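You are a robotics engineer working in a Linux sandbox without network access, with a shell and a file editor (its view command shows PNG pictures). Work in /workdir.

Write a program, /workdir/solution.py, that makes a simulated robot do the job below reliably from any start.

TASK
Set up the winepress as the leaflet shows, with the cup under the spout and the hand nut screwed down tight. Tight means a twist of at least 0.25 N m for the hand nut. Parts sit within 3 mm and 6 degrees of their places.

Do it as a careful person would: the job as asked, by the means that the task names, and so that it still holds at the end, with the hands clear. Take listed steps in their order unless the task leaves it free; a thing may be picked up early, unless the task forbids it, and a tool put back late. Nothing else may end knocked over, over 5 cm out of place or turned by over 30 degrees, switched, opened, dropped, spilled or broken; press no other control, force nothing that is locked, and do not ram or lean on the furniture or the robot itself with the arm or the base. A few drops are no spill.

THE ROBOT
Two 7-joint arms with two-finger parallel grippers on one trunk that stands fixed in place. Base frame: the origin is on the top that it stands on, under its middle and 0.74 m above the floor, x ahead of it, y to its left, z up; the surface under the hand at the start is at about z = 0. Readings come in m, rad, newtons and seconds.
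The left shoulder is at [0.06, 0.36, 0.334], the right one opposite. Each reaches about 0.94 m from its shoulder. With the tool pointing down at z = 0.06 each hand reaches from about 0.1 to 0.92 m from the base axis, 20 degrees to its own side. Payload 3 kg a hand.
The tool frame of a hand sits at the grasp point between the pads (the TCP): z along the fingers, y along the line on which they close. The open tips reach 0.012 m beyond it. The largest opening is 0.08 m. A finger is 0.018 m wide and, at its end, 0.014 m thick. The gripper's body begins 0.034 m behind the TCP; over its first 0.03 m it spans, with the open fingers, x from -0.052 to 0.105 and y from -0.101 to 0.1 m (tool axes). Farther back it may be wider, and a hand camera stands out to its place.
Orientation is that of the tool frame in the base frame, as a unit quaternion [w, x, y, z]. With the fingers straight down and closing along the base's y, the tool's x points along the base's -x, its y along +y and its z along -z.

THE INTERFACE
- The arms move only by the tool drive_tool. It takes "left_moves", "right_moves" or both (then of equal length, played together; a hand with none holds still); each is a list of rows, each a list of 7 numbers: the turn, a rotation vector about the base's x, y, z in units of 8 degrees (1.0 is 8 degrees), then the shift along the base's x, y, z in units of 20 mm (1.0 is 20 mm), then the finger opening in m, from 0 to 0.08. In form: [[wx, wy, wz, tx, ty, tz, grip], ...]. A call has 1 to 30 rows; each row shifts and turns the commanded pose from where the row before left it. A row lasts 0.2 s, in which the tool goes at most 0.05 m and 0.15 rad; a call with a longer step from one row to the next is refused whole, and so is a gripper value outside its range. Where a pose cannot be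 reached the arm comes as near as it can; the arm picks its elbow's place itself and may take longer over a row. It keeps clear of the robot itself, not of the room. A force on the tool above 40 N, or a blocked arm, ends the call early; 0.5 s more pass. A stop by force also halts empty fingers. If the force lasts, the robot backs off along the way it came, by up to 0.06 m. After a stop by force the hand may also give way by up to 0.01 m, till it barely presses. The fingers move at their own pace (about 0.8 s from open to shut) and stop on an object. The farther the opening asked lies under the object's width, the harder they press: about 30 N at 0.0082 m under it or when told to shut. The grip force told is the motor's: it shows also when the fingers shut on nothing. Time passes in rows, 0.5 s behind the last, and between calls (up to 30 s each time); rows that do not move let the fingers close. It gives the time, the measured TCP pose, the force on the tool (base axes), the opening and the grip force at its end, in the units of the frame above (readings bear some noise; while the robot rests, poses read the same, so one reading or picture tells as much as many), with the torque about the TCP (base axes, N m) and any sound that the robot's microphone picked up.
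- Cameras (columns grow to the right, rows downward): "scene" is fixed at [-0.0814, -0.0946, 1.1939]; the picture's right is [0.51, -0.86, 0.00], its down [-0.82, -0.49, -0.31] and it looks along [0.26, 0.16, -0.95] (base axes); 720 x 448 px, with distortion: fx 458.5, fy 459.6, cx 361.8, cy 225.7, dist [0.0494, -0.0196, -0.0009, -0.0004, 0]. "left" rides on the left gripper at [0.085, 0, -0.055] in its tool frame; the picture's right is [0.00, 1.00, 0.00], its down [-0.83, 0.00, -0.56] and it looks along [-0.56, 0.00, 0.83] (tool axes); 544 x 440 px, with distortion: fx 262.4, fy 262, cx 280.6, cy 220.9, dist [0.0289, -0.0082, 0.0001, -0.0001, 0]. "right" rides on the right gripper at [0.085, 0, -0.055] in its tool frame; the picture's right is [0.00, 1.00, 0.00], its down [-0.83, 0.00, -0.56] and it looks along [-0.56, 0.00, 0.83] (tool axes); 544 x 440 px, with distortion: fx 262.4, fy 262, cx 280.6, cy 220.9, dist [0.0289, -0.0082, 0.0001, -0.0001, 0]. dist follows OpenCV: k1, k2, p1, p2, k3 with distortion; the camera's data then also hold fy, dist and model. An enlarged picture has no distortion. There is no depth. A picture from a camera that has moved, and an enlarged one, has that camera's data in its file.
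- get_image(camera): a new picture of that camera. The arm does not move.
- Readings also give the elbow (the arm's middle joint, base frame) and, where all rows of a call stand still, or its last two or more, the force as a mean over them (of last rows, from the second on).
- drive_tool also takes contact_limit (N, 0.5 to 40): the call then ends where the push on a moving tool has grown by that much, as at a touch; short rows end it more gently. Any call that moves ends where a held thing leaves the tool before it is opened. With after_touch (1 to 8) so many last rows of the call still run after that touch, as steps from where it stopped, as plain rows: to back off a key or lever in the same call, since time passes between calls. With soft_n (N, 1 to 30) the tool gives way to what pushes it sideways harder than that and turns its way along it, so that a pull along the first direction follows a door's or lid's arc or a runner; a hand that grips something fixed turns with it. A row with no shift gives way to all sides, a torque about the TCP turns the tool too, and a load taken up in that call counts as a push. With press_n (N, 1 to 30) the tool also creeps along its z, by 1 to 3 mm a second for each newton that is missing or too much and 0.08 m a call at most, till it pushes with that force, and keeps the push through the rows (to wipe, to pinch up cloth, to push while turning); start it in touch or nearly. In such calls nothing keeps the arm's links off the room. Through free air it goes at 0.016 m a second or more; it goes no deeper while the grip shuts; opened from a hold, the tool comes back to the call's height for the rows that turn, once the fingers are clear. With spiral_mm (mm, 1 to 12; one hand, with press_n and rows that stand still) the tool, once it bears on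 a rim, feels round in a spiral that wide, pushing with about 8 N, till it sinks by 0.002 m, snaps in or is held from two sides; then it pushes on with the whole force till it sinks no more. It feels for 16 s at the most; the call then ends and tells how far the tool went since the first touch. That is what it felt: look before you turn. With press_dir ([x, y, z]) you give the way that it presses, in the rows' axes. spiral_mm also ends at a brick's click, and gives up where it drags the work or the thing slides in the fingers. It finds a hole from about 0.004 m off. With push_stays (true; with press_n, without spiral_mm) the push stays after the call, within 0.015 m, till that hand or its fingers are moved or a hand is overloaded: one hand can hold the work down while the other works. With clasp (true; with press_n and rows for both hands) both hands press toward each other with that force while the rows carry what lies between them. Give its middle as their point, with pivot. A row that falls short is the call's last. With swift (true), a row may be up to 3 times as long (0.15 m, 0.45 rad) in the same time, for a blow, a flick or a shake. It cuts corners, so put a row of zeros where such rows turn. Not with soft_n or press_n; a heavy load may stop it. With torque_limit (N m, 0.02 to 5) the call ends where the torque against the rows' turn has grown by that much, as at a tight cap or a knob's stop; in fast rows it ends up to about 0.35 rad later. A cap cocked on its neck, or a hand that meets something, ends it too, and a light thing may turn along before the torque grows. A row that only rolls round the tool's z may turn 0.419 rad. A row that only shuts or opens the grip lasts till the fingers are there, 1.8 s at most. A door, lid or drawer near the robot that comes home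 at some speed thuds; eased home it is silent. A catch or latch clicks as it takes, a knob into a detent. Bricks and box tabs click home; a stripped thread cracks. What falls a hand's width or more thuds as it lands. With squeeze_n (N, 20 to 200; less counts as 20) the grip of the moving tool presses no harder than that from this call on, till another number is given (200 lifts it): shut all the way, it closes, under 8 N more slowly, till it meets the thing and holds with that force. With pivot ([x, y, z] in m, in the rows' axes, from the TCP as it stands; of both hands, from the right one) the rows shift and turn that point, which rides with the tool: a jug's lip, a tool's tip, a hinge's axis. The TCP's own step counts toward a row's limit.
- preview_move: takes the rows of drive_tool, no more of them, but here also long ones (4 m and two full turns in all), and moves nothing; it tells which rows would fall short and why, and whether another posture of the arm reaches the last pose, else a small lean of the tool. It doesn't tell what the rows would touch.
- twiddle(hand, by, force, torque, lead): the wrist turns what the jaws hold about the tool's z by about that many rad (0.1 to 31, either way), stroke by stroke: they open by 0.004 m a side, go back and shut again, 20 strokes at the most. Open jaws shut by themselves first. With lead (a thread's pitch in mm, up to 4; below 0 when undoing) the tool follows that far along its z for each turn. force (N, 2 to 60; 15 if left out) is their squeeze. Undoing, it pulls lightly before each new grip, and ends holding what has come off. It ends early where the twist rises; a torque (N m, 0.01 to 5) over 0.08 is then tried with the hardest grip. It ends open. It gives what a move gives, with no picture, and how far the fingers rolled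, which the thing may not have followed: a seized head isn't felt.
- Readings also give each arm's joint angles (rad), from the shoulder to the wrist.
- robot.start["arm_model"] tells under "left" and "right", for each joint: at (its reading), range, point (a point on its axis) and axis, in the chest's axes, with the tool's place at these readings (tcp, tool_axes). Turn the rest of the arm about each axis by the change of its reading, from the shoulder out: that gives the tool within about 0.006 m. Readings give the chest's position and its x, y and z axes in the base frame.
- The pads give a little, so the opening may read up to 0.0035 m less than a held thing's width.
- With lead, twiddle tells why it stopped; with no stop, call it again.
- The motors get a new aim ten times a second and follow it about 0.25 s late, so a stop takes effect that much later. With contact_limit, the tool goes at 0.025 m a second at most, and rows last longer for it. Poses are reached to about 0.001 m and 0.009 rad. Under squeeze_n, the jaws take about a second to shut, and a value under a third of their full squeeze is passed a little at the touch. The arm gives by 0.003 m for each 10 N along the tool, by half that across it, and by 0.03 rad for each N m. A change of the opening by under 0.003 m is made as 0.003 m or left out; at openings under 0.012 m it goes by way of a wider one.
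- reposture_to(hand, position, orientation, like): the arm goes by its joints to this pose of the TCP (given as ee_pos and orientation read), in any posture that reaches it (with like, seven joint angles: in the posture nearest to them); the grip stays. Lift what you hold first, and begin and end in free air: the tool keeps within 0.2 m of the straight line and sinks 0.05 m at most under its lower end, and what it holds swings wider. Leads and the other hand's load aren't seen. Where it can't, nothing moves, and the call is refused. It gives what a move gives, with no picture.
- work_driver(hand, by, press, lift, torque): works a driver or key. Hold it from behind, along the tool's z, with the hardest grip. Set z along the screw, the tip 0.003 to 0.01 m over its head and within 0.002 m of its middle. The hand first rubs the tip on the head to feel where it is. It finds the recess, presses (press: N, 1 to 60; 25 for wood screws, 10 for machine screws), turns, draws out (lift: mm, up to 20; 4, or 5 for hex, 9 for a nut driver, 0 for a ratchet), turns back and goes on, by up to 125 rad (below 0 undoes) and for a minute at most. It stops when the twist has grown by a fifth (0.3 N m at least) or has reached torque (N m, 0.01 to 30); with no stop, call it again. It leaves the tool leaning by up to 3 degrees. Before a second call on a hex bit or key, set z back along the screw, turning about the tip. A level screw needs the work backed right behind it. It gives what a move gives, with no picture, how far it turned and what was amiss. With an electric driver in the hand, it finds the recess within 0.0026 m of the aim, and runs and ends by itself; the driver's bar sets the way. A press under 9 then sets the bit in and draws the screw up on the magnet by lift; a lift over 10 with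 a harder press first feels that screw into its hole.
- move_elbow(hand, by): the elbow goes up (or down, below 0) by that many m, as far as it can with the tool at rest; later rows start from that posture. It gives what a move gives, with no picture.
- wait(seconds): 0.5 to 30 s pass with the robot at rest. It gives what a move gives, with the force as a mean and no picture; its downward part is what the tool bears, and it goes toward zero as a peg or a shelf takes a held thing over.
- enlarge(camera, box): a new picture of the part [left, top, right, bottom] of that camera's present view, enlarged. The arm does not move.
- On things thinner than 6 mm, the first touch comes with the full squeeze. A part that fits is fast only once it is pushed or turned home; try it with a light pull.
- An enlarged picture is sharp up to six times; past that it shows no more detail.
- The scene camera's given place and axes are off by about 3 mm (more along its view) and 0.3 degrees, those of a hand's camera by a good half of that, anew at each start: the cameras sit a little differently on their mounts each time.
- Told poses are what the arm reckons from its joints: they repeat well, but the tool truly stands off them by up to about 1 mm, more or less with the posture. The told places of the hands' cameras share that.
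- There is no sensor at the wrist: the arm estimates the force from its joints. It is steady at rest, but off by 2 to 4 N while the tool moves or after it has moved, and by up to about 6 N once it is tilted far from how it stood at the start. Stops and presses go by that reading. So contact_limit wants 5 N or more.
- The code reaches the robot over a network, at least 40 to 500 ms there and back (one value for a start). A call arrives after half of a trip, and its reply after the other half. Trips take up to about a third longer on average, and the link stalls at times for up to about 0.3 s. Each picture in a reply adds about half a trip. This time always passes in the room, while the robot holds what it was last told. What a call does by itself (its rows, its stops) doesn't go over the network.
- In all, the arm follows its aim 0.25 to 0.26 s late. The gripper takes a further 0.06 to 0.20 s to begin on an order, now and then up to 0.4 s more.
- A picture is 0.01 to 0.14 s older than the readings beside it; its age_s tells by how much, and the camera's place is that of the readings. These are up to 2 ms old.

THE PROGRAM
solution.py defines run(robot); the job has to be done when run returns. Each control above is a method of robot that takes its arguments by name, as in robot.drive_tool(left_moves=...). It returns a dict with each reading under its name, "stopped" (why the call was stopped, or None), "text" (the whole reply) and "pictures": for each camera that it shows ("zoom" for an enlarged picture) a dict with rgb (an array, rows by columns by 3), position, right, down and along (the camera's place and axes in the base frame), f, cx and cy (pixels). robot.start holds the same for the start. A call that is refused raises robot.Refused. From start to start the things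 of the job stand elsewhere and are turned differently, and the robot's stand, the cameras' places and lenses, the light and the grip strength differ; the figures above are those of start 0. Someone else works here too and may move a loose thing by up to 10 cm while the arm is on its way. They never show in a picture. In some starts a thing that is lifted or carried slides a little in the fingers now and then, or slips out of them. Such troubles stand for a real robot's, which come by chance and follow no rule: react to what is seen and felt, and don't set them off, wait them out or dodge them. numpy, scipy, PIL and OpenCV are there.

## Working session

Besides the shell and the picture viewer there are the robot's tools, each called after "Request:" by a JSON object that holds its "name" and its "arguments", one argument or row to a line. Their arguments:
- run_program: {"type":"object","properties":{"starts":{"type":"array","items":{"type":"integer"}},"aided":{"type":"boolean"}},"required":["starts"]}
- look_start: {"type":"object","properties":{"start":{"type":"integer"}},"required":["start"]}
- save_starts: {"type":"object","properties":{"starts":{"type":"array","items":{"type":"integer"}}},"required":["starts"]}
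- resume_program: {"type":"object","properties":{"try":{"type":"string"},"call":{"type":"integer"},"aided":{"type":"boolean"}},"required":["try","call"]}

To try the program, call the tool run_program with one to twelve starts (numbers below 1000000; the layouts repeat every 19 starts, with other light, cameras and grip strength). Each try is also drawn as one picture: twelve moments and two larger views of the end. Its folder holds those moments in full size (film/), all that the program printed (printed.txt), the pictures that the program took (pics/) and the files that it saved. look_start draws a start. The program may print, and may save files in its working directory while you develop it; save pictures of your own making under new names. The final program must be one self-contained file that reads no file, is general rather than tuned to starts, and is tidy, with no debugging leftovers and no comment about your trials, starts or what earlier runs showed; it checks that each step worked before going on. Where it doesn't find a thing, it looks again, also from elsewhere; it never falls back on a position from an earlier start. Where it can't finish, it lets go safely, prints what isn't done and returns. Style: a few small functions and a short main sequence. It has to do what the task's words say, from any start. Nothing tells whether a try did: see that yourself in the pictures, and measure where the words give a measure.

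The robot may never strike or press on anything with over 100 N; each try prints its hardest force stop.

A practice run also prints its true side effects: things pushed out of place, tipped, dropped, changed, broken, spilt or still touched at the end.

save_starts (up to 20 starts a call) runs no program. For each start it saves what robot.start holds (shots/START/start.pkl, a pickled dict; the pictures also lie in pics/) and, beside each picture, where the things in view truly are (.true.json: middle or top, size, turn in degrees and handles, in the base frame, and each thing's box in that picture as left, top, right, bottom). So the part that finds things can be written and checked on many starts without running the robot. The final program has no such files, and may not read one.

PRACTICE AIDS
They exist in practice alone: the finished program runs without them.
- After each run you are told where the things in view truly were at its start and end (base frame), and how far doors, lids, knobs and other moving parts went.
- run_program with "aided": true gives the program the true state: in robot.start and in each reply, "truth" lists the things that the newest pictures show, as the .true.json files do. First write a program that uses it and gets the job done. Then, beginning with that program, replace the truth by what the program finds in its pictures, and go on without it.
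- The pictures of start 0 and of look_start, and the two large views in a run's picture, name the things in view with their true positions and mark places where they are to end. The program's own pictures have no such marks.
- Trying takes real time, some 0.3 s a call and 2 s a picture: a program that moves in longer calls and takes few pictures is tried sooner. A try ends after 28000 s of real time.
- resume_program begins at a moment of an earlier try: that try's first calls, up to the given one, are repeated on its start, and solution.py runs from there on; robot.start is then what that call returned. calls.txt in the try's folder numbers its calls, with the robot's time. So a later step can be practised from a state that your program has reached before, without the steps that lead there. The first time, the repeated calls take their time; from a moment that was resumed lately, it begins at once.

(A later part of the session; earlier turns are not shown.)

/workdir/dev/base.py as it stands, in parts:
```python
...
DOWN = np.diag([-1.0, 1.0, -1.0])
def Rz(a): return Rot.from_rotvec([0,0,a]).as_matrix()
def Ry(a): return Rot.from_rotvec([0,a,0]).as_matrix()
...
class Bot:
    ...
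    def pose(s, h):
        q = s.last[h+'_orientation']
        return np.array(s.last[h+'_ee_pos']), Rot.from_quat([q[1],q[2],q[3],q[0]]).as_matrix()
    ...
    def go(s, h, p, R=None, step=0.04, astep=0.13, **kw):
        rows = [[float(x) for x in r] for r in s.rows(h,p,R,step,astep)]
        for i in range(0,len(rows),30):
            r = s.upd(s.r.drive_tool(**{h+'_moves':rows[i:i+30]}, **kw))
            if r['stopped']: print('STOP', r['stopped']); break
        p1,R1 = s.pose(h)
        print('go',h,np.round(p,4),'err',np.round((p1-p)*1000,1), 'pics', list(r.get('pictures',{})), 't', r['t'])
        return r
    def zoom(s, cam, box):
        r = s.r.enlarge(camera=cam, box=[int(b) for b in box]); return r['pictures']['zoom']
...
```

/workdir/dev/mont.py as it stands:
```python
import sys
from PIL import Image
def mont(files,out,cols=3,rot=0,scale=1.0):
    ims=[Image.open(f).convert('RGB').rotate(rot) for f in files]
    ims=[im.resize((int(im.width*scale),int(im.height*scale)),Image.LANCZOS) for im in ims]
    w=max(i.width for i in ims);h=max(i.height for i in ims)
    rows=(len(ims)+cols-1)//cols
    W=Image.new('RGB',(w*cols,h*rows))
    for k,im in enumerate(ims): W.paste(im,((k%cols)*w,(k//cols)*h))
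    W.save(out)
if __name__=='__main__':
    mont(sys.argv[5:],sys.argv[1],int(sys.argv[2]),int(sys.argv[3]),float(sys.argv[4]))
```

View /workdir/my/m.png

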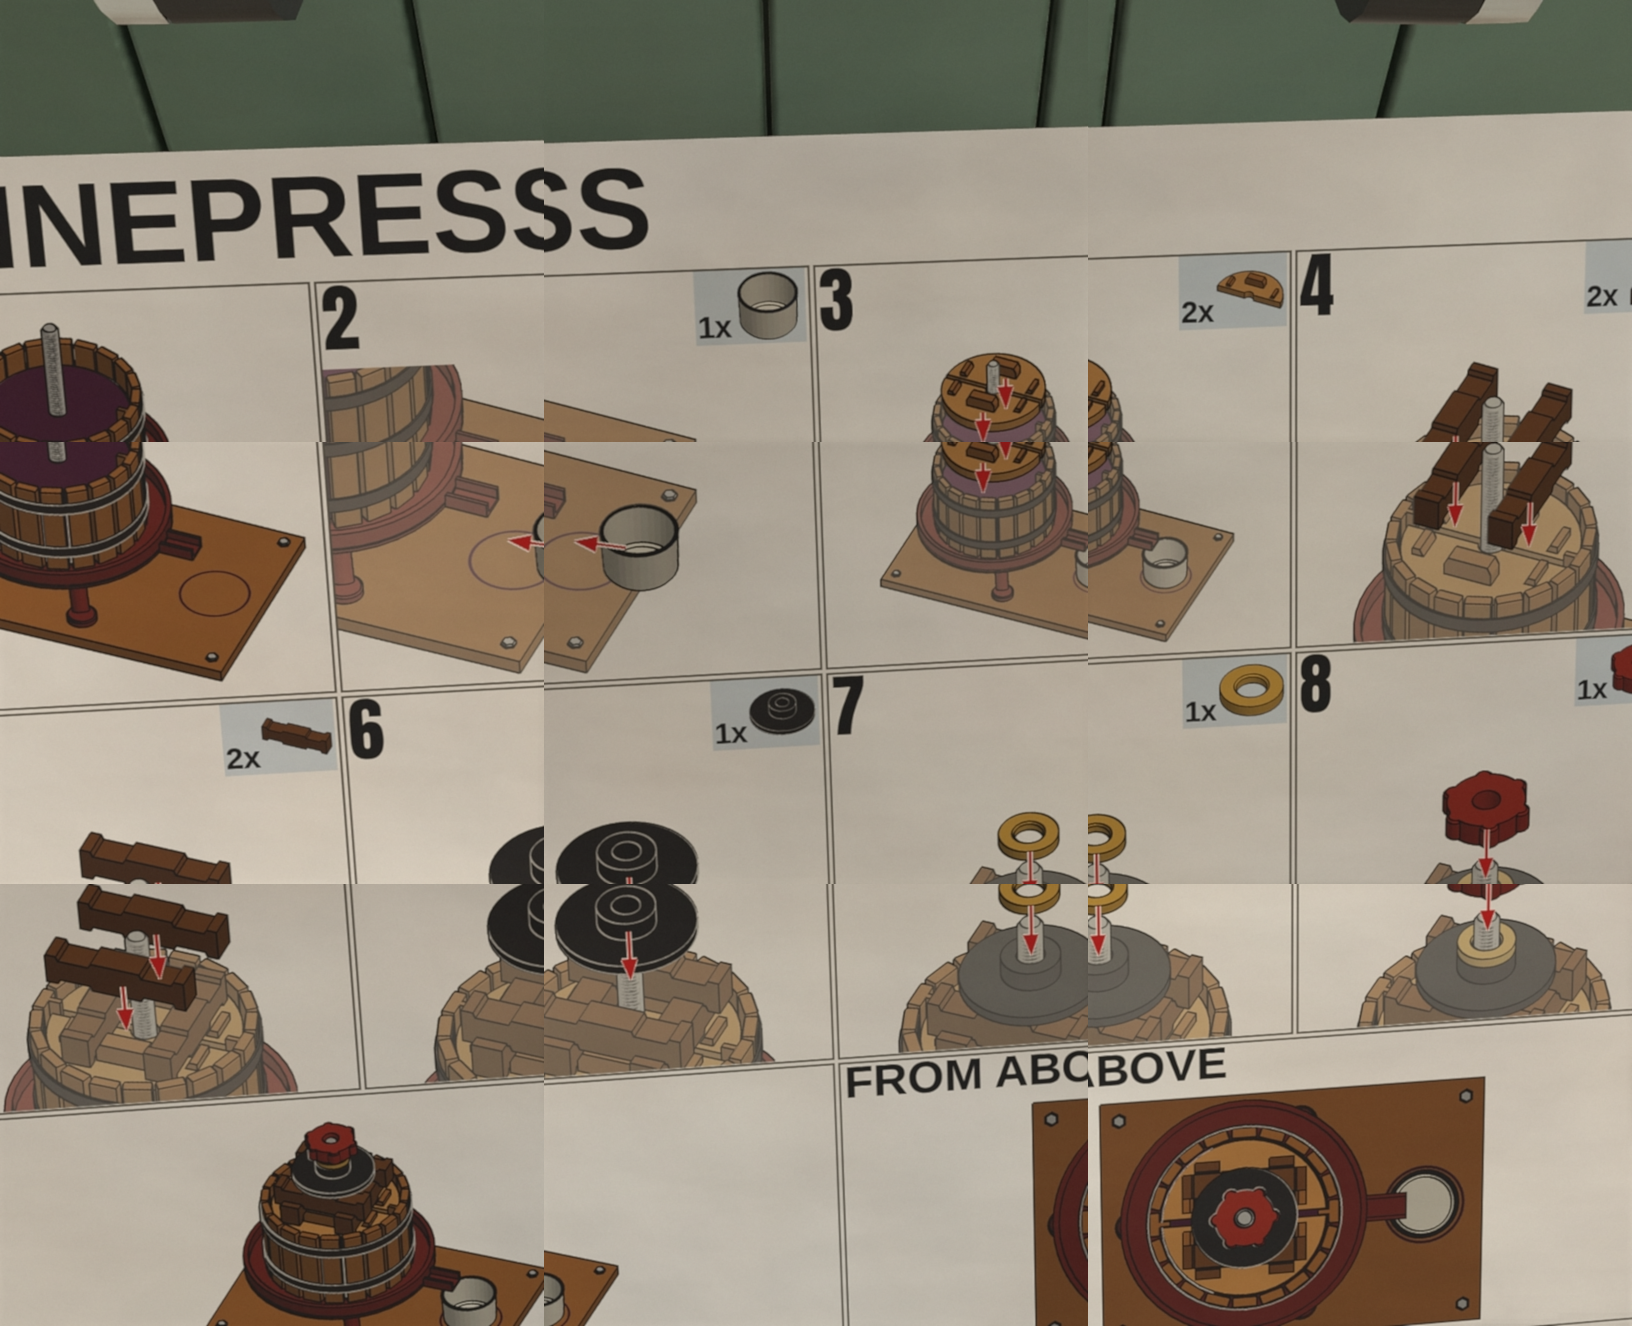

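View /workdir/my/m2.png

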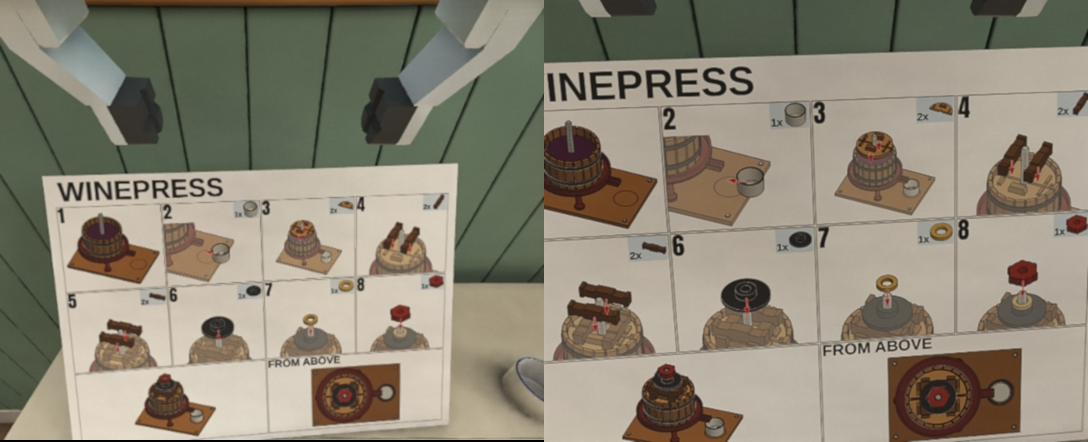

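```bash
cd /workdir && cat >> dev/base.py <<'EOF'
CAM_P = np.array([0.085,0,-0.055])
CAM_R = np.array([[0,1,0],[-0.8274,0,-0.5616],[-0.5616,0,0.8274]]).T
def look_pose(target, dist, tilt, az):
    """camera looks at target; tilt from vertical, toward azimuth az"""
    R = Rz(az)@Ry(0.5963-tilt)@DOWN
    along = R@CAM_R[:,2]
    c = np.array(target)-dist*along
    return c-R@CAM_P, R
def proj(pic, P):
    d = np.atleast_2d(P)-pic['position']
    z = d@pic['along']
    return np.stack([pic['cx']+pic['f']*(d@pic['right'])/z, pic['cy']+pic.get('fy',pic['f'])*(d@pic['down'])/z],-1)
def zoom_at(b,h,target,half):
    p,R = b.pose(h)
    c = p+R@CAM_P; A = R@CAM_R
    v = A.T@(np.array(target)-c)
    u = np.array([280.6,220.9])+262*v[:2]/v[2]; s = 262*half/v[2]
    return b.zoom(h,[u[0]-s*1.236,u[1]-s,u[0]+s*1.236,u[1]+s])
EOF
cat > dev/e2.py <<'EOF'
def run(robot):
    b = Bot(robot)
    out={}
    def view(name,h,t,dist,tilt,az,half):
        p,R = look_pose(t,dist,tilt,az)
        b.go(h,p,R)
        out[name]=zoom_at(b,h,t,half)
    b.go('right',[0.45,-0.35,0.35])
    view('hb_top','left',[0.395,0.409,0.015],0.25,0,0.1,0.06)
    view('hb_o1','left',[0.395,0.409,0.015],0.22,0.9,0.1,0.06)
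    view('hb_o2','left',[0.395,0.409,0.015],0.22,0.8,-1.3,0.05)
    view('wa_top','left',[0.505,0.411,0.012],0.22,0,0,0.04)
    view('wa_o1','left',[0.505,0.411,0.012],0.22,0.7,-0.9,0.04)
    view('pl_top','left',[0.501,0.234,0.012],0.25,0,0,0.05)
    view('pl_o1','left',[0.501,0.234,0.012],0.25,0.7,-0.7,0.05)
    view('nu_top','left',[0.183,0.176,0.012],0.25,0,-0.9,0.045)
    view('nu_o1','left',[0.183,0.176,0.012],0.25,0.6,-1.8,0.045)
    b.go('left',[0.40,0.40,0.38],DOWN)
    view('bl_top','right',[0.313,-0.257,0.012],0.25,0,0.75,0.05)
    view('bl_o1','right',[0.313,-0.257,0.012],0.22,0.9,0.75,0.05)
    b.go('right',[0.40,-0.2,0.38],DOWN)
    view('pr_top','right',[0.40,0.02,0.1],0.40,0,0.8,0.2)
    view('cu_top','right',[0.642,0.068,0.02],0.4,0,0.8,0.07)
    b.go('right',[0.40,-0.2,0.38],DOWN)
    view('pr_o1','right',[0.40,0.02,0.1],0.40,0.9,1.3,0.2)
    pickle.dump(out,open('e2.pkl','wb'))
EOF
cat dev/base.py dev/e2.py > solution.py
```

```text
(no output)
```

Request:
{"name": "run_program", "arguments": {
  "starts": [0]
}}

```text
start 0: the program ran to its end; ended at 59 s after 32 calls; force stops 0; side effects: none; picture: runs/004_start0/film.png
truly, at the start (base frame, m): half board middle [0.229, 0.327, 0.015], turned 161.0 degrees; notched block middle [0.237, -0.387, 0.013], turned 15.0 degrees; notched block middle [0.174, -0.176, 0.013], turned -133.0 degrees; half board middle [0.395, 0.409, 0.015], turned -84.0 degrees; notched block middle [0.186, -0.008, 0.013], turned -121.0 degrees; notched block middle [0.313, -0.257, 0.013], turned -47.0 degrees; pressure plate middle [0.501, 0.234, 0.011], turned -69.0 degrees; thick washer middle [0.505, 0.411, 0.012], turned -87.0 degrees; enamel cup middle [0.642, 0.068, 0.02], turned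 127.0 degrees; hand nut middle [0.183, 0.176, 0.012], turned -128.0 degrees; peg rest middle [0.505, 0.411, 0.007], turned -87.0 degrees; leaflet middle [0.694, 0.404, 0.133], turned -86.0 degrees
truly, at the end (base frame, m): half board middle [0.229, 0.327, 0.015], turned 161.0 degrees; notched block middle [0.237, -0.387, 0.013], turned 15.0 degrees; notched block middle [0.174, -0.176, 0.013], turned -133.0 degrees; half board middle [0.395, 0.409, 0.015], turned -84.0 degrees; notched block middle [0.186, -0.008, 0.013], turned -121.0 degrees; notched block middle [0.313, -0.257, 0.013], turned -47.0 degrees; pressure plate middle [0.501, 0.234, 0.011], turned -69.0 degrees; thick washer middle [0.505, 0.411, 0.012], turned -87.0 degrees; enamel cup middle [0.642, 0.068, 0.02], turned 127.0 degrees; hand nut middle [0.183, 0.176, 0.012], turned -128.0 degrees; peg rest middle [0.505, 0.411, 0.007], turned -87.0 degrees; leaflet middle [0.694, 0.404, 0.133], turned -86.0 degrees
go right [ 0.45 -0.35  0.35] err [-0.1  0.2 -0.4] pics [] t 2.3
go left [0.4342 0.4129 0.1718] err [-0.5  0.7 -0.3] pics [] t 4.3
go left [0.3206 0.4015 0.1247] err [22.2  2.8  9.1] pics [] t 8.6
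go left [0.378  0.4701 0.1316] err [-0. -0. -0.] pics [] t 12.3
go left [0.5444 0.411  0.1388] err [-0.   0.1 -0.4] pics [] t 16.1
go left [0.473  0.4513 0.1344] err [0.4 0.2 0.5] pics [] t 19.6
go left [0.5404 0.234  0.1688] err [-0.4  0.   0.3] pics [] t 22.8
go left [0.4468 0.2796 0.1573] err [ 0.7 -0.2 -0.1] pics [] t 25.9
go left [0.2075 0.1451 0.1688] err [-0.1  0.2  0.6] pics [] t 28.7
go left [0.1957 0.2305 0.1636] err [  4.5 -28.4   2.2] pics [] t 31.9
go left [0.4  0.4  0.38] err [-89.2 -87.3 -95.2] pics [] t 34.7
go right [ 0.3419 -0.2301  0.1688] err [-0.2 -0.5  0.6] pics [] t 37.2
go right [ 0.2583 -0.308   0.1217] err [35.6 32.4 20.3] pics [] t 42.3
go right [ 0.4  -0.2   0.38] err [ 0.4 -0.1  0.7] pics [] t 45.1
go right [0.4275 0.0483 0.4068] err [-0.4 -0.3  0. ] pics [] t 47.6
go right [0.6695 0.0963 0.3268] err [-150.3  -30.7   48.1] pics [] t 50.4
go right [ 0.4  -0.2   0.38] err [ 0.5  0.7 -0.7] pics [] t 54.7
go right [ 0.3423 -0.1879  0.3216] err [-0.2  0.2  0.5] pics [] t 57.9
```

```bash
cd /workdir && ls runs/004_start0 runs/004_start0/pics | tr '\n' ' '; python3 dev/mont.py my/m.png 3 180 1 $(ls runs/004_start0/pics/*zoom.png | head -9);  python3 dev/mont.py my/m2.png 3 180 1 $(ls runs/004_start0/pics/*zoom.png | tail -5)
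```

```text
runs/004_start0: calls.txt e2.pkl film film.png pics printed.txt solution.py  runs/004_start0/pics: 000_left.json 000_left.png 000_right.json 000_right.png 000_scene.json 000_scene.png 003_zoom.json 003_zoom.png 006_zoom.json 006_zoom.png 008_zoom.json 008_zoom.png 011_zoom.json 011_zoom.png 013_zoom.json 013_zoom.png 016_zoom.json 016_zoom.png 018_zoom.json 018_zoom.png 021_zoom.json 021_zoom.png 023_zoom.json 023_zoom.png 027_zoom.json 027_zoom.png 030_zoom.json 030_zoom.png 034_zoom.json 034_zoom.png 036_zoom.json 036_zoom.png 040_zoom.json 040_zoom.png 
```

View /workdir/my/m.png

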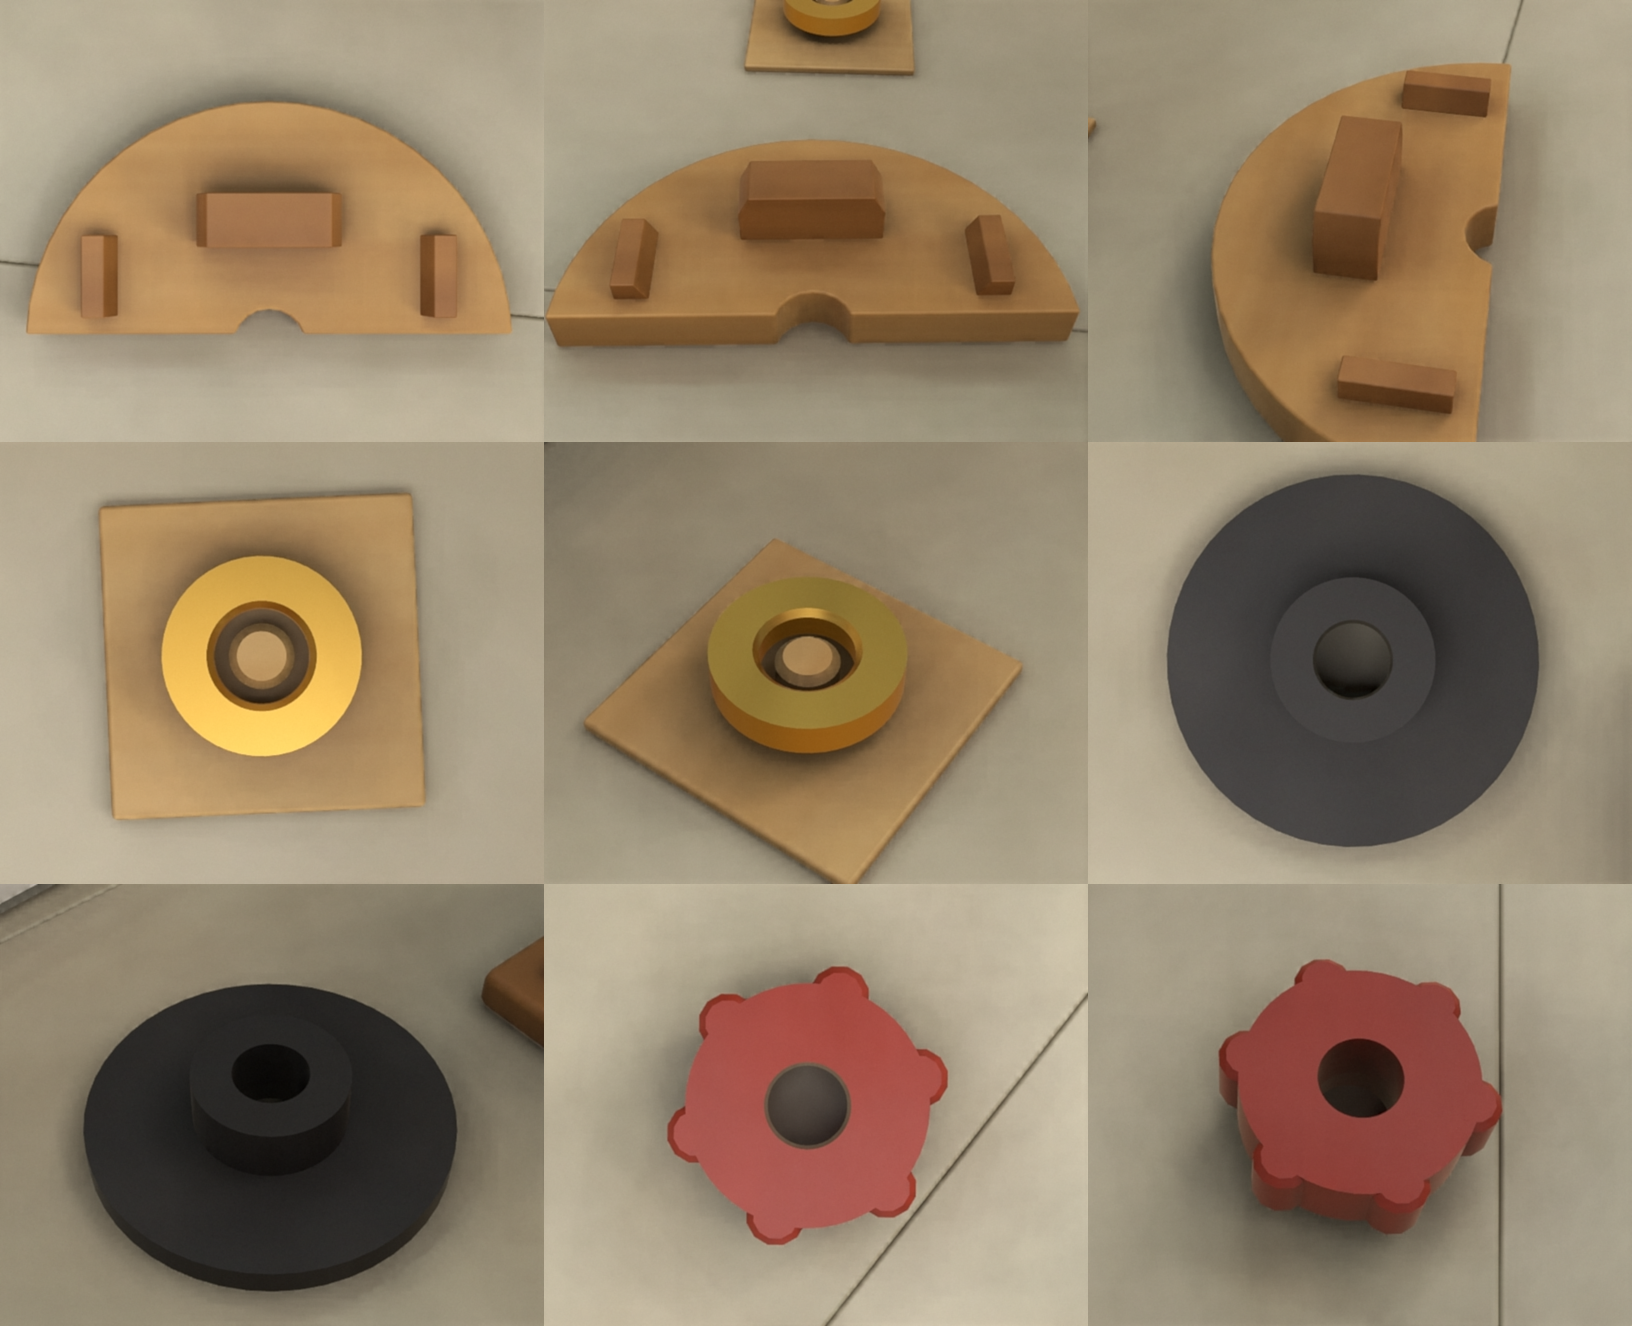

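View /workdir/my/m2.png

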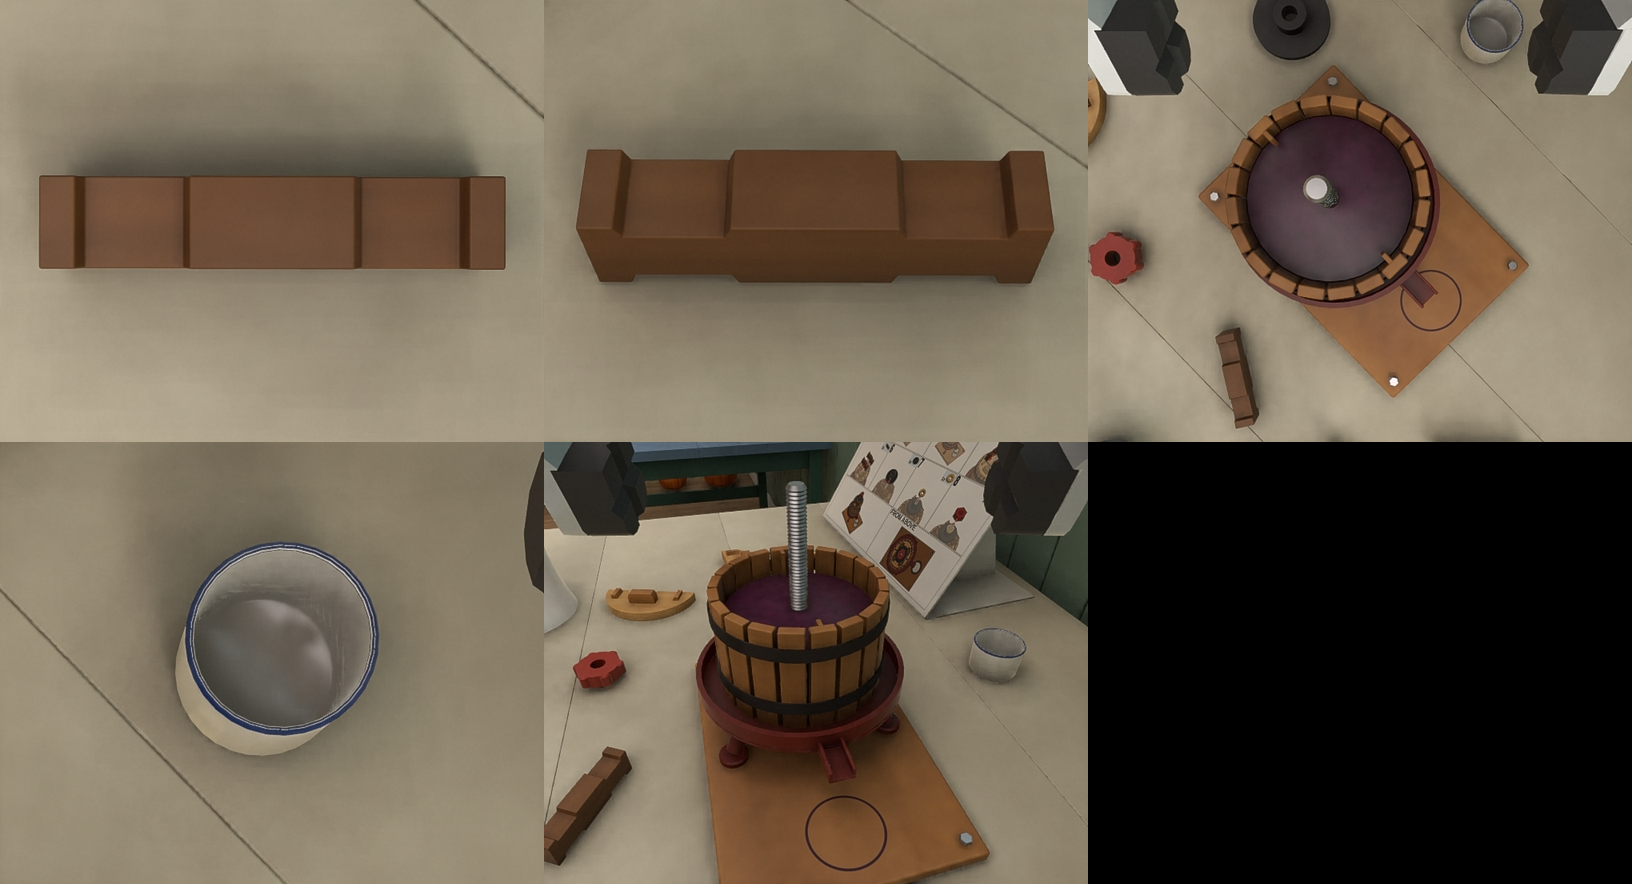

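```bash
cd /workdir && cat > dev/e3.py <<'EOF'
def run(robot):
    b = Bot(robot)
    out={}
    def view(name,h,t,dist,tilt,az,half):
        p,R = look_pose(t,dist,tilt,az)
        b.go(h,p,R)
        out[name]=zoom_at(b,h,t,half)
    b.go('left',[0.42,0.45,0.40])
    C=np.array([0.397,0.048,0])
    view('pr_top','right',C+[0,0,0.14],0.25,0,0.8,0.10)
    out['pr_top2']=zoom_at(b,'right',C+[0,0,0.2],0.02)
    view('pr_top3','right',C+[0,-0.13,0.05],0.30,0,1.2,0.10)
    view('pr_o1','right',C+[0,0,0.14],0.35,1.0,1.57,0.11)
    out['pr_o1b']=zoom_at(b,'right',C+[0,0,0.20],0.045)
    view('pr_o2','right',C+[0,-0.11,0.05],0.28,1.0,2.3,0.07)
    view('pr_o3','right',C+[0,0,0.1],0.40,1.15,1.9,0.15)
    b.go('right',[0.40,-0.25,0.38],Rz(1.57)@Ry(-0.95)@DOWN)
    b.go('left',[0.40,0.15,0.38],DOWN)
    out['h1']=zoom_at(b,'right',[0.40,0.15,0.45],0.11)
    b.go('left',[0.40,0.15,0.38],Rz(-1.5708)@DOWN)
    out['h2']=zoom_at(b,'right',[0.40,0.15,0.45],0.11)
    b.go('left',[0.40,0.15,0.40],Rz(-1.5708)@Ry(-1.0)@DOWN)
    out['h3']=zoom_at(b,'right',[0.40,0.15,0.42],0.11)
    out['h3pose']=b.pose('left')
    pickle.dump(out,open('e3.pkl','wb'))
EOF
cat dev/base.py dev/e3.py > solution.py
```

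```text
(no output)
```

Request:
{"name": "run_program", "arguments": {
  "starts": [0]
}}

```text
start 0: the program ran to its end; ended at 30 s after 20 calls; force stops 0; side effects: none; picture: runs/005_start0/film.png
truly, at the start (base frame, m): half board middle [0.229, 0.327, 0.015], turned 161.0 degrees; notched block middle [0.237, -0.387, 0.013], turned 15.0 degrees; notched block middle [0.174, -0.176, 0.013], turned -133.0 degrees; half board middle [0.395, 0.409, 0.015], turned -84.0 degrees; notched block middle [0.186, -0.008, 0.013], turned -121.0 degrees; notched block middle [0.313, -0.257, 0.013], turned -47.0 degrees; pressure plate middle [0.501, 0.234, 0.011], turned -69.0 degrees; thick washer middle [0.505, 0.411, 0.012], turned -87.0 degrees; enamel cup middle [0.642, 0.068, 0.02], turned 127.0 degrees; hand nut middle [0.183, 0.176, 0.012], turned -128.0 degrees; peg rest middle [0.505, 0.411, 0.007], turned -87.0 degrees; leaflet middle [0.694, 0.404, 0.133], turned -86.0 degrees
truly, at the end (base frame, m): half board middle [0.229, 0.327, 0.015], turned 161.0 degrees; notched block middle [0.237, -0.387, 0.013], turned 15.0 degrees; notched block middle [0.174, -0.176, 0.013], turned -133.0 degrees; half board middle [0.395, 0.409, 0.015], turned -84.0 degrees; notched block middle [0.186, -0.008, 0.013], turned -121.0 degrees; notched block middle [0.313, -0.257, 0.013], turned -47.0 degrees; pressure plate middle [0.501, 0.234, 0.011], turned -69.0 degrees; thick washer middle [0.505, 0.411, 0.012], turned -87.0 degrees; enamel cup middle [0.642, 0.068, 0.02], turned 127.0 degrees; hand nut middle [0.183, 0.176, 0.012], turned -128.0 degrees
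go left [0.42 0.45 0.4 ] err [-0.4 -0.4 -0.2] pics [] t 1.3
go right [0.4245 0.0763 0.2968] err [0.6 0.7 0.6] pics [] t 3.8
go right [ 0.4113 -0.0452  0.2568] err [-0.7 -1.  -0.3] pics [] t 6.8
go right [ 0.3968 -0.1467  0.3119] err [0.3 0.1 0.9] pics [] t 10.0
go right [ 0.4875 -0.1633  0.1841] err [ 0.4 -0.6 -0.7] pics [] t 13.2
go right [ 0.4823 -0.2017  0.2613] err [-0.8 -0.4  0.2] pics [] t 15.4
go right [ 0.4  -0.25  0.38] err [0.  0.5 0. ] pics [] t 17.7
go left [0.4  0.15 0.38] err [0.2 0.5 0.3] pics [] t 20.9
go left [0.4  0.15 0.38] err [-0.4 -0.3  0.2] pics [] t 25.7
go left [0.4  0.15 0.4 ] err [ 0.7  0.1 -0.4] pics [] t 29.0
```

```bash
cd /workdir && python3 dev/mont.py my/m.png 3 180 1 $(ls runs/005_start0/pics/*zoom.png | head -6);  python3 dev/mont.py my/m2.png 2 180 1 $(ls runs/005_start0/pics/*zoom.png | tail -4)
```

```text
(no output)
```

View /workdir/my/m.png

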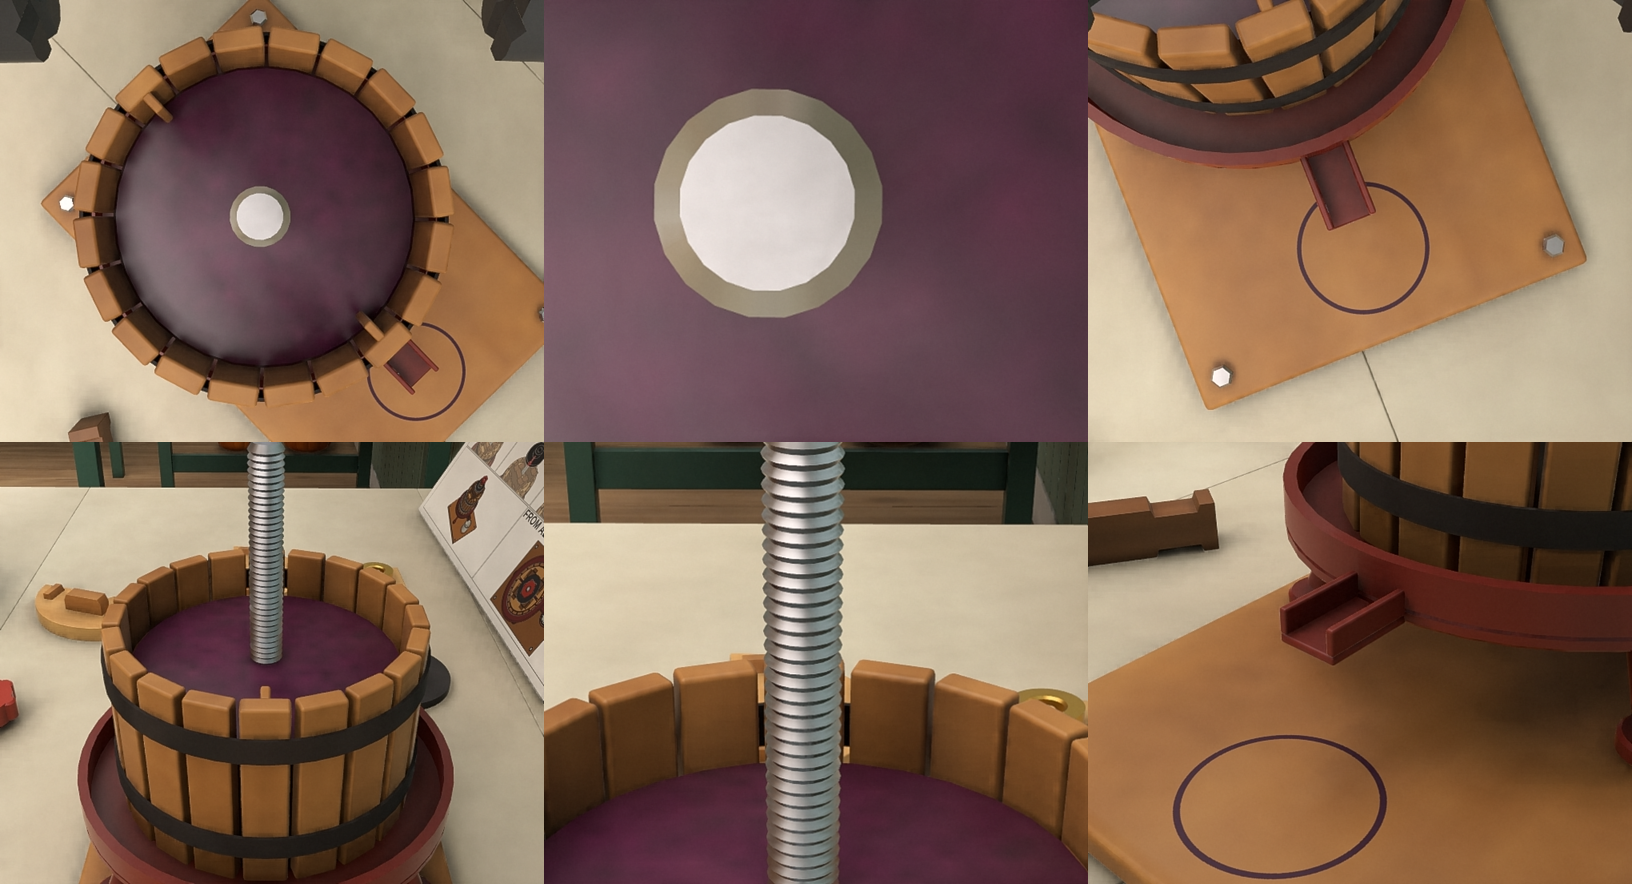

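View /workdir/my/m2.png

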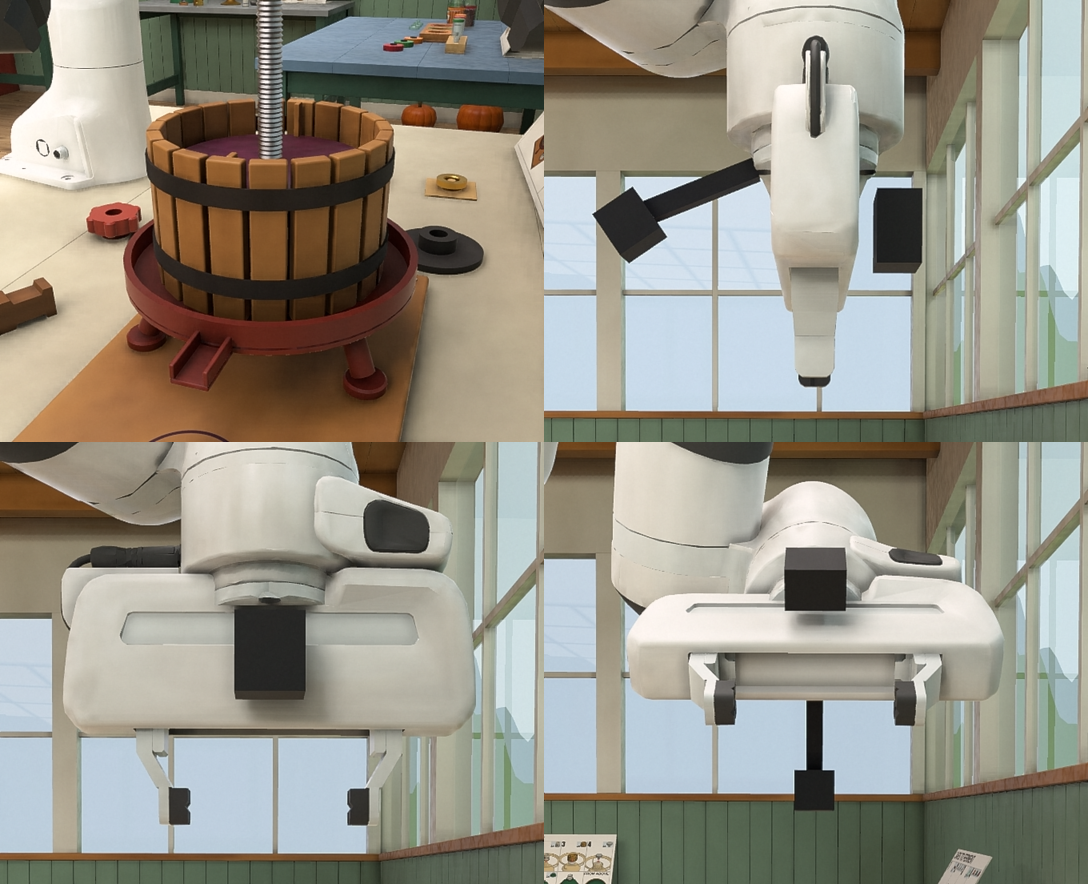

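```bash
cd /workdir && cat > dev/meas.py <<'EOF'
import pickle, numpy as np, cv2
np.set_printoptions(precision=4,suppress=True)
E=pickle.load(open('runs/004_start0/e2.pkl','rb')); E2=E
E3=pickle.load(open('runs/005_start0/e3.pkl','rb'))
def ray(p,u,v,rot=True):
    h,w=p['rgb'].shape[:2]
    if rot: u=w-1-u; v=h-1-v
    d=p['along']+p['right']*(u-p['cx'])/p['f']+p['down']*(v-p['cy'])/p['f']
    return p['position'],d/np.linalg.norm(d)
def tri(*obs):
    A=np.zeros((3,3));b=np.zeros(3)
    for p,u,v in obs:
        o,d=ray(p,u,v);M=np.eye(3)-np.outer(d,d);A+=M;b+=M@o
    X=np.linalg.solve(A,b)
    res=[np.linalg.norm(np.cross(X-ray(*o)[0],ray(*o)[1])) for o in obs]
    return X,np.array(res)*1000
def onz(p,u,v,z):
    o,d=ray(p,u,v);return o+d*(z-o[2])/d[2]
def onplane(p,u,v,ax,val):
    o,d=ray(p,u,v);return o+d*(val-o[ax])/d[ax]
EOF
python3 - <<'EOF'
exec(open('/workdir/dev/meas.py').read())
print({k:v['rgb'].shape for k,v in E3.items() if k!='h3pose'})
print('spindle top',tri((E3['pr_top'],260,216),(E3['pr_top2'],224,203),(E2['pr_top'],228,188),(E2['pr_o1'],252,43)))
print('spindle foot',onplane(E3['pr_o1'],266,214,1,0.046))
print('ring',tri((E3['pr_top3'],275,248),(E3['pr_o2'],192,362),(E2['pr_top'],343,300),(E2['pr_o1'],302,391)))
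print('corner',tri((E3['pr_top3'],498,260),(E2['pr_top'],440,265),(E2['pr_o1'],445,412)))
print('bolt',tri((E3['pr_top3'],466,244),(E2['pr_top'],424,265),(E2['pr_o1'],422,396)))
for n,u,v in [('c',440,265),('c',305,397),('c',111,197),('c',246,65)]:
    print(n,onz(E2['pr_top'],u,v,0.012))
print('spout tip top R',tri((E3['pr_top3'],286,211),(E3['pr_o2'],243,187),(E3['pr_o3'],208,373)))
print('spout tip top L',tri((E3['pr_top3'],242,229),(E3['pr_o2'],195,169),(E3['pr_o3'],172,366)))
print('spout tip bottom R',tri((E3['pr_o2'],245,222),(E3['pr_o3'],208,390),(E3['pr_top3'],281,210)))
print('stave near top mid',tri((E3['pr_o1'],265,263),(E3['pr_top'],388,345)))
print('rib tip',tri((E3['pr_o1'],265,246),(E3['pr_top'],362,316),(E3['pr_o3'],234,154)))
# hand
for u,v in [(815,386),(793,312),(837,312),(783,312),(847,312),(772,255),(858,255),(772,90),(858,90),(874,188),(922,272),(592,215),(627,263),(665,235),(632,187),(750,170),(728,130),(903,130)]:
    print('h1',u,v,onplane(E3['h1'],u-544,v,1,0.15)-[0.4,0.15,0.38],onplane(E3['h1'],u-544,v,1,0.11)-[0.4,0.15,0.38],onplane(E3['h1'],u-544,v,1,0.05)-[0.4,0.15,0.38])
for u,v in [(190,824),(190,788),(168,788),(160,820),(160,790),(137,750),(167,755),(137,735),(65,720),(80,732),(475,720),(65,580),(235,698),(305,698),(235,606),(450,560),(450,510),(183,560)]:
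    print('h2',u,v,onplane(E3['h2'],u,v-442,1,0.141)-[0.4,0.15,0.38],onplane(E3['h2'],u,v-442,1,0.10)-[0.4,0.15,0.38])
EOF
```

```text
{'pr_top': (442, 544, 3), 'pr_top2': (442, 544, 3), 'pr_top3': (442, 544, 3), 'pr_o1': (442, 544, 3), 'pr_o1b': (442, 544, 3), 'pr_o2': (442, 544, 3), 'pr_o3': (442, 544, 3), 'h1': (442, 544, 3), 'h2': (442, 544, 3), 'h3': (442, 544, 3)}
spindle top (array([0.3947, 0.0507, 0.2472]), array([0.1578, 0.0474, 0.2076, 0.0492]))
spindle foot [0.3949 0.046  0.1446]
ring (array([ 0.3948, -0.0957,  0.0114]), array([0.5125, 0.5116, 0.3554, 0.6189]))
corner (array([ 0.4987, -0.1431,  0.0095]), array([0.328 , 0.4229, 0.2587]))
bolt (array([ 0.485 , -0.1288,  0.0158]), array([0.4453, 0.4266, 0.4243]))
c [ 0.4978 -0.1423  0.012 ]
c [ 0.2912 -0.143   0.012 ]
c [0.2907 0.1627 0.012 ]
c [0.4985 0.1635 0.012 ]
spout tip top R (array([ 0.4052, -0.0802,  0.0726]), array([0.45 , 0.708, 1.046]))
spout tip top L (array([ 0.3853, -0.0803,  0.0716]), array([0.5331, 0.2357, 0.61  ]))
spout tip bottom R (array([ 0.4039, -0.0787,  0.0599]), array([0.3403, 0.8536, 0.6539]))
stave near top mid (array([ 0.3948, -0.022 ,  0.1652]), array([0.1353, 0.1353]))
rib tip (array([ 0.3946, -0.0072,  0.1634]), array([0.4383, 0.7926, 0.9922]))
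h1 815 386 [ 0.0006  0.     -0.0129] [ 0.0006 -0.04   -0.0148] [ 0.0005 -0.1    -0.0176]
h1 793 312 [-0.0106  0.      0.0241] [-0.0097 -0.04    0.0192] [-0.0084 -0.1     0.0118]
h1 837 312 [0.0115 0.     0.0242] [ 0.0106 -0.04    0.0193] [ 0.0092 -0.1     0.0119]
h1 783 312 [-0.0156  0.      0.0241] [-0.0143 -0.04    0.0192] [-0.0124 -0.1     0.0118]
h1 847 312 [0.0165 0.     0.0242] [ 0.0152 -0.04    0.0193] [ 0.0132 -0.1     0.0119]
h1 772 255 [-0.0212  0.      0.0525] [-0.0194 -0.04    0.0453] [-0.0168 -0.1     0.0344]
h1 858 255 [0.0218 0.     0.0526] [ 0.0201 -0.04    0.0454] [ 0.0175 -0.1     0.0345]
h1 772 90 [-0.0214  0.      0.1342] [-0.0196 -0.04    0.1203] [-0.017  -0.1     0.0996]
h1 858 90 [0.0214 0.     0.1343] [ 0.0197 -0.04    0.1204] [ 0.0171 -0.1     0.0996]
h1 874 188 [0.0297 0.     0.0859] [ 0.0273 -0.04    0.076 ] [ 0.0237 -0.1     0.0611]
h1 922 272 [0.0539 0.     0.0442] [ 0.0495 -0.04    0.0377] [ 0.043  -0.1     0.0279]
h1 592 215 [-0.1113  0.      0.0721] [-0.1022 -0.04    0.0633] [-0.0886 -0.1     0.0501]
h1 627 263 [-0.0938  0.      0.0483] [-0.0862 -0.04    0.0414] [-0.0747 -0.1     0.0311]
h1 665 235 [-0.0747  0.      0.0623] [-0.0686 -0.04    0.0543] [-0.0595 -0.1     0.0422]
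h1 632 187 [-0.0912  0.      0.0861] [-0.0838 -0.04    0.0761] [-0.0727 -0.1     0.0612]
h1 750 170 [-0.0323  0.      0.0946] [-0.0296 -0.04    0.084 ] [-0.0257 -0.1     0.068 ]
h1 728 130 [-0.0433  0.      0.1144] [-0.0398 -0.04    0.1022] [-0.0344 -0.1     0.0838]
h1 903 130 [0.0439 0.     0.1146] [ 0.0404 -0.04    0.1023] [ 0.0351 -0.1     0.084 ]
h2 190 824 [-0.0393 -0.009  -0.0114] [-0.036  -0.05   -0.0135]
h2 190 788 [-0.0393 -0.009   0.0063] [-0.036  -0.05    0.0027]
h2 168 788 [-0.0502 -0.009   0.0062] [-0.0459 -0.05    0.0026]
h2 160 820 [-0.0541 -0.009  -0.0095] [-0.0495 -0.05   -0.0118]
h2 160 790 [-0.0541 -0.009   0.0052] [-0.0495 -0.05    0.0017]
h2 137 750 [-0.0655 -0.009   0.0248] [-0.0599 -0.05    0.0197]
h2 167 755 [-0.0507 -0.009   0.0224] [-0.0464 -0.05    0.0175]
h2 137 735 [-0.0655 -0.009   0.0322] [-0.0599 -0.05    0.0264]
h2 65 720 [-0.1009 -0.009   0.0394] [-0.0923 -0.05    0.033 ]
h2 80 732 [-0.0935 -0.009   0.0336] [-0.0856 -0.05    0.0276]
h2 475 720 [ 0.1006 -0.009   0.0401] [ 0.0921 -0.05    0.0336]
h2 65 580 [-0.1008 -0.009   0.1077] [-0.0922 -0.05    0.0955]
h2 235 698 [-0.0173 -0.009   0.0504] [-0.0158 -0.05    0.0431]
h2 305 698 [ 0.0171 -0.009   0.0505] [ 0.0157 -0.05    0.0432]
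h2 235 606 [-0.0174 -0.009   0.0953] [-0.0159 -0.05    0.0841]
h2 450 560 [ 0.0876 -0.009   0.1178] [ 0.0802 -0.05    0.1048]
h2 450 510 [ 0.0874 -0.009   0.142 ] [ 0.08   -0.05    0.1269]
h2 183 560 [-0.043  -0.009   0.1175] [-0.0393 -0.05    0.1045]
```

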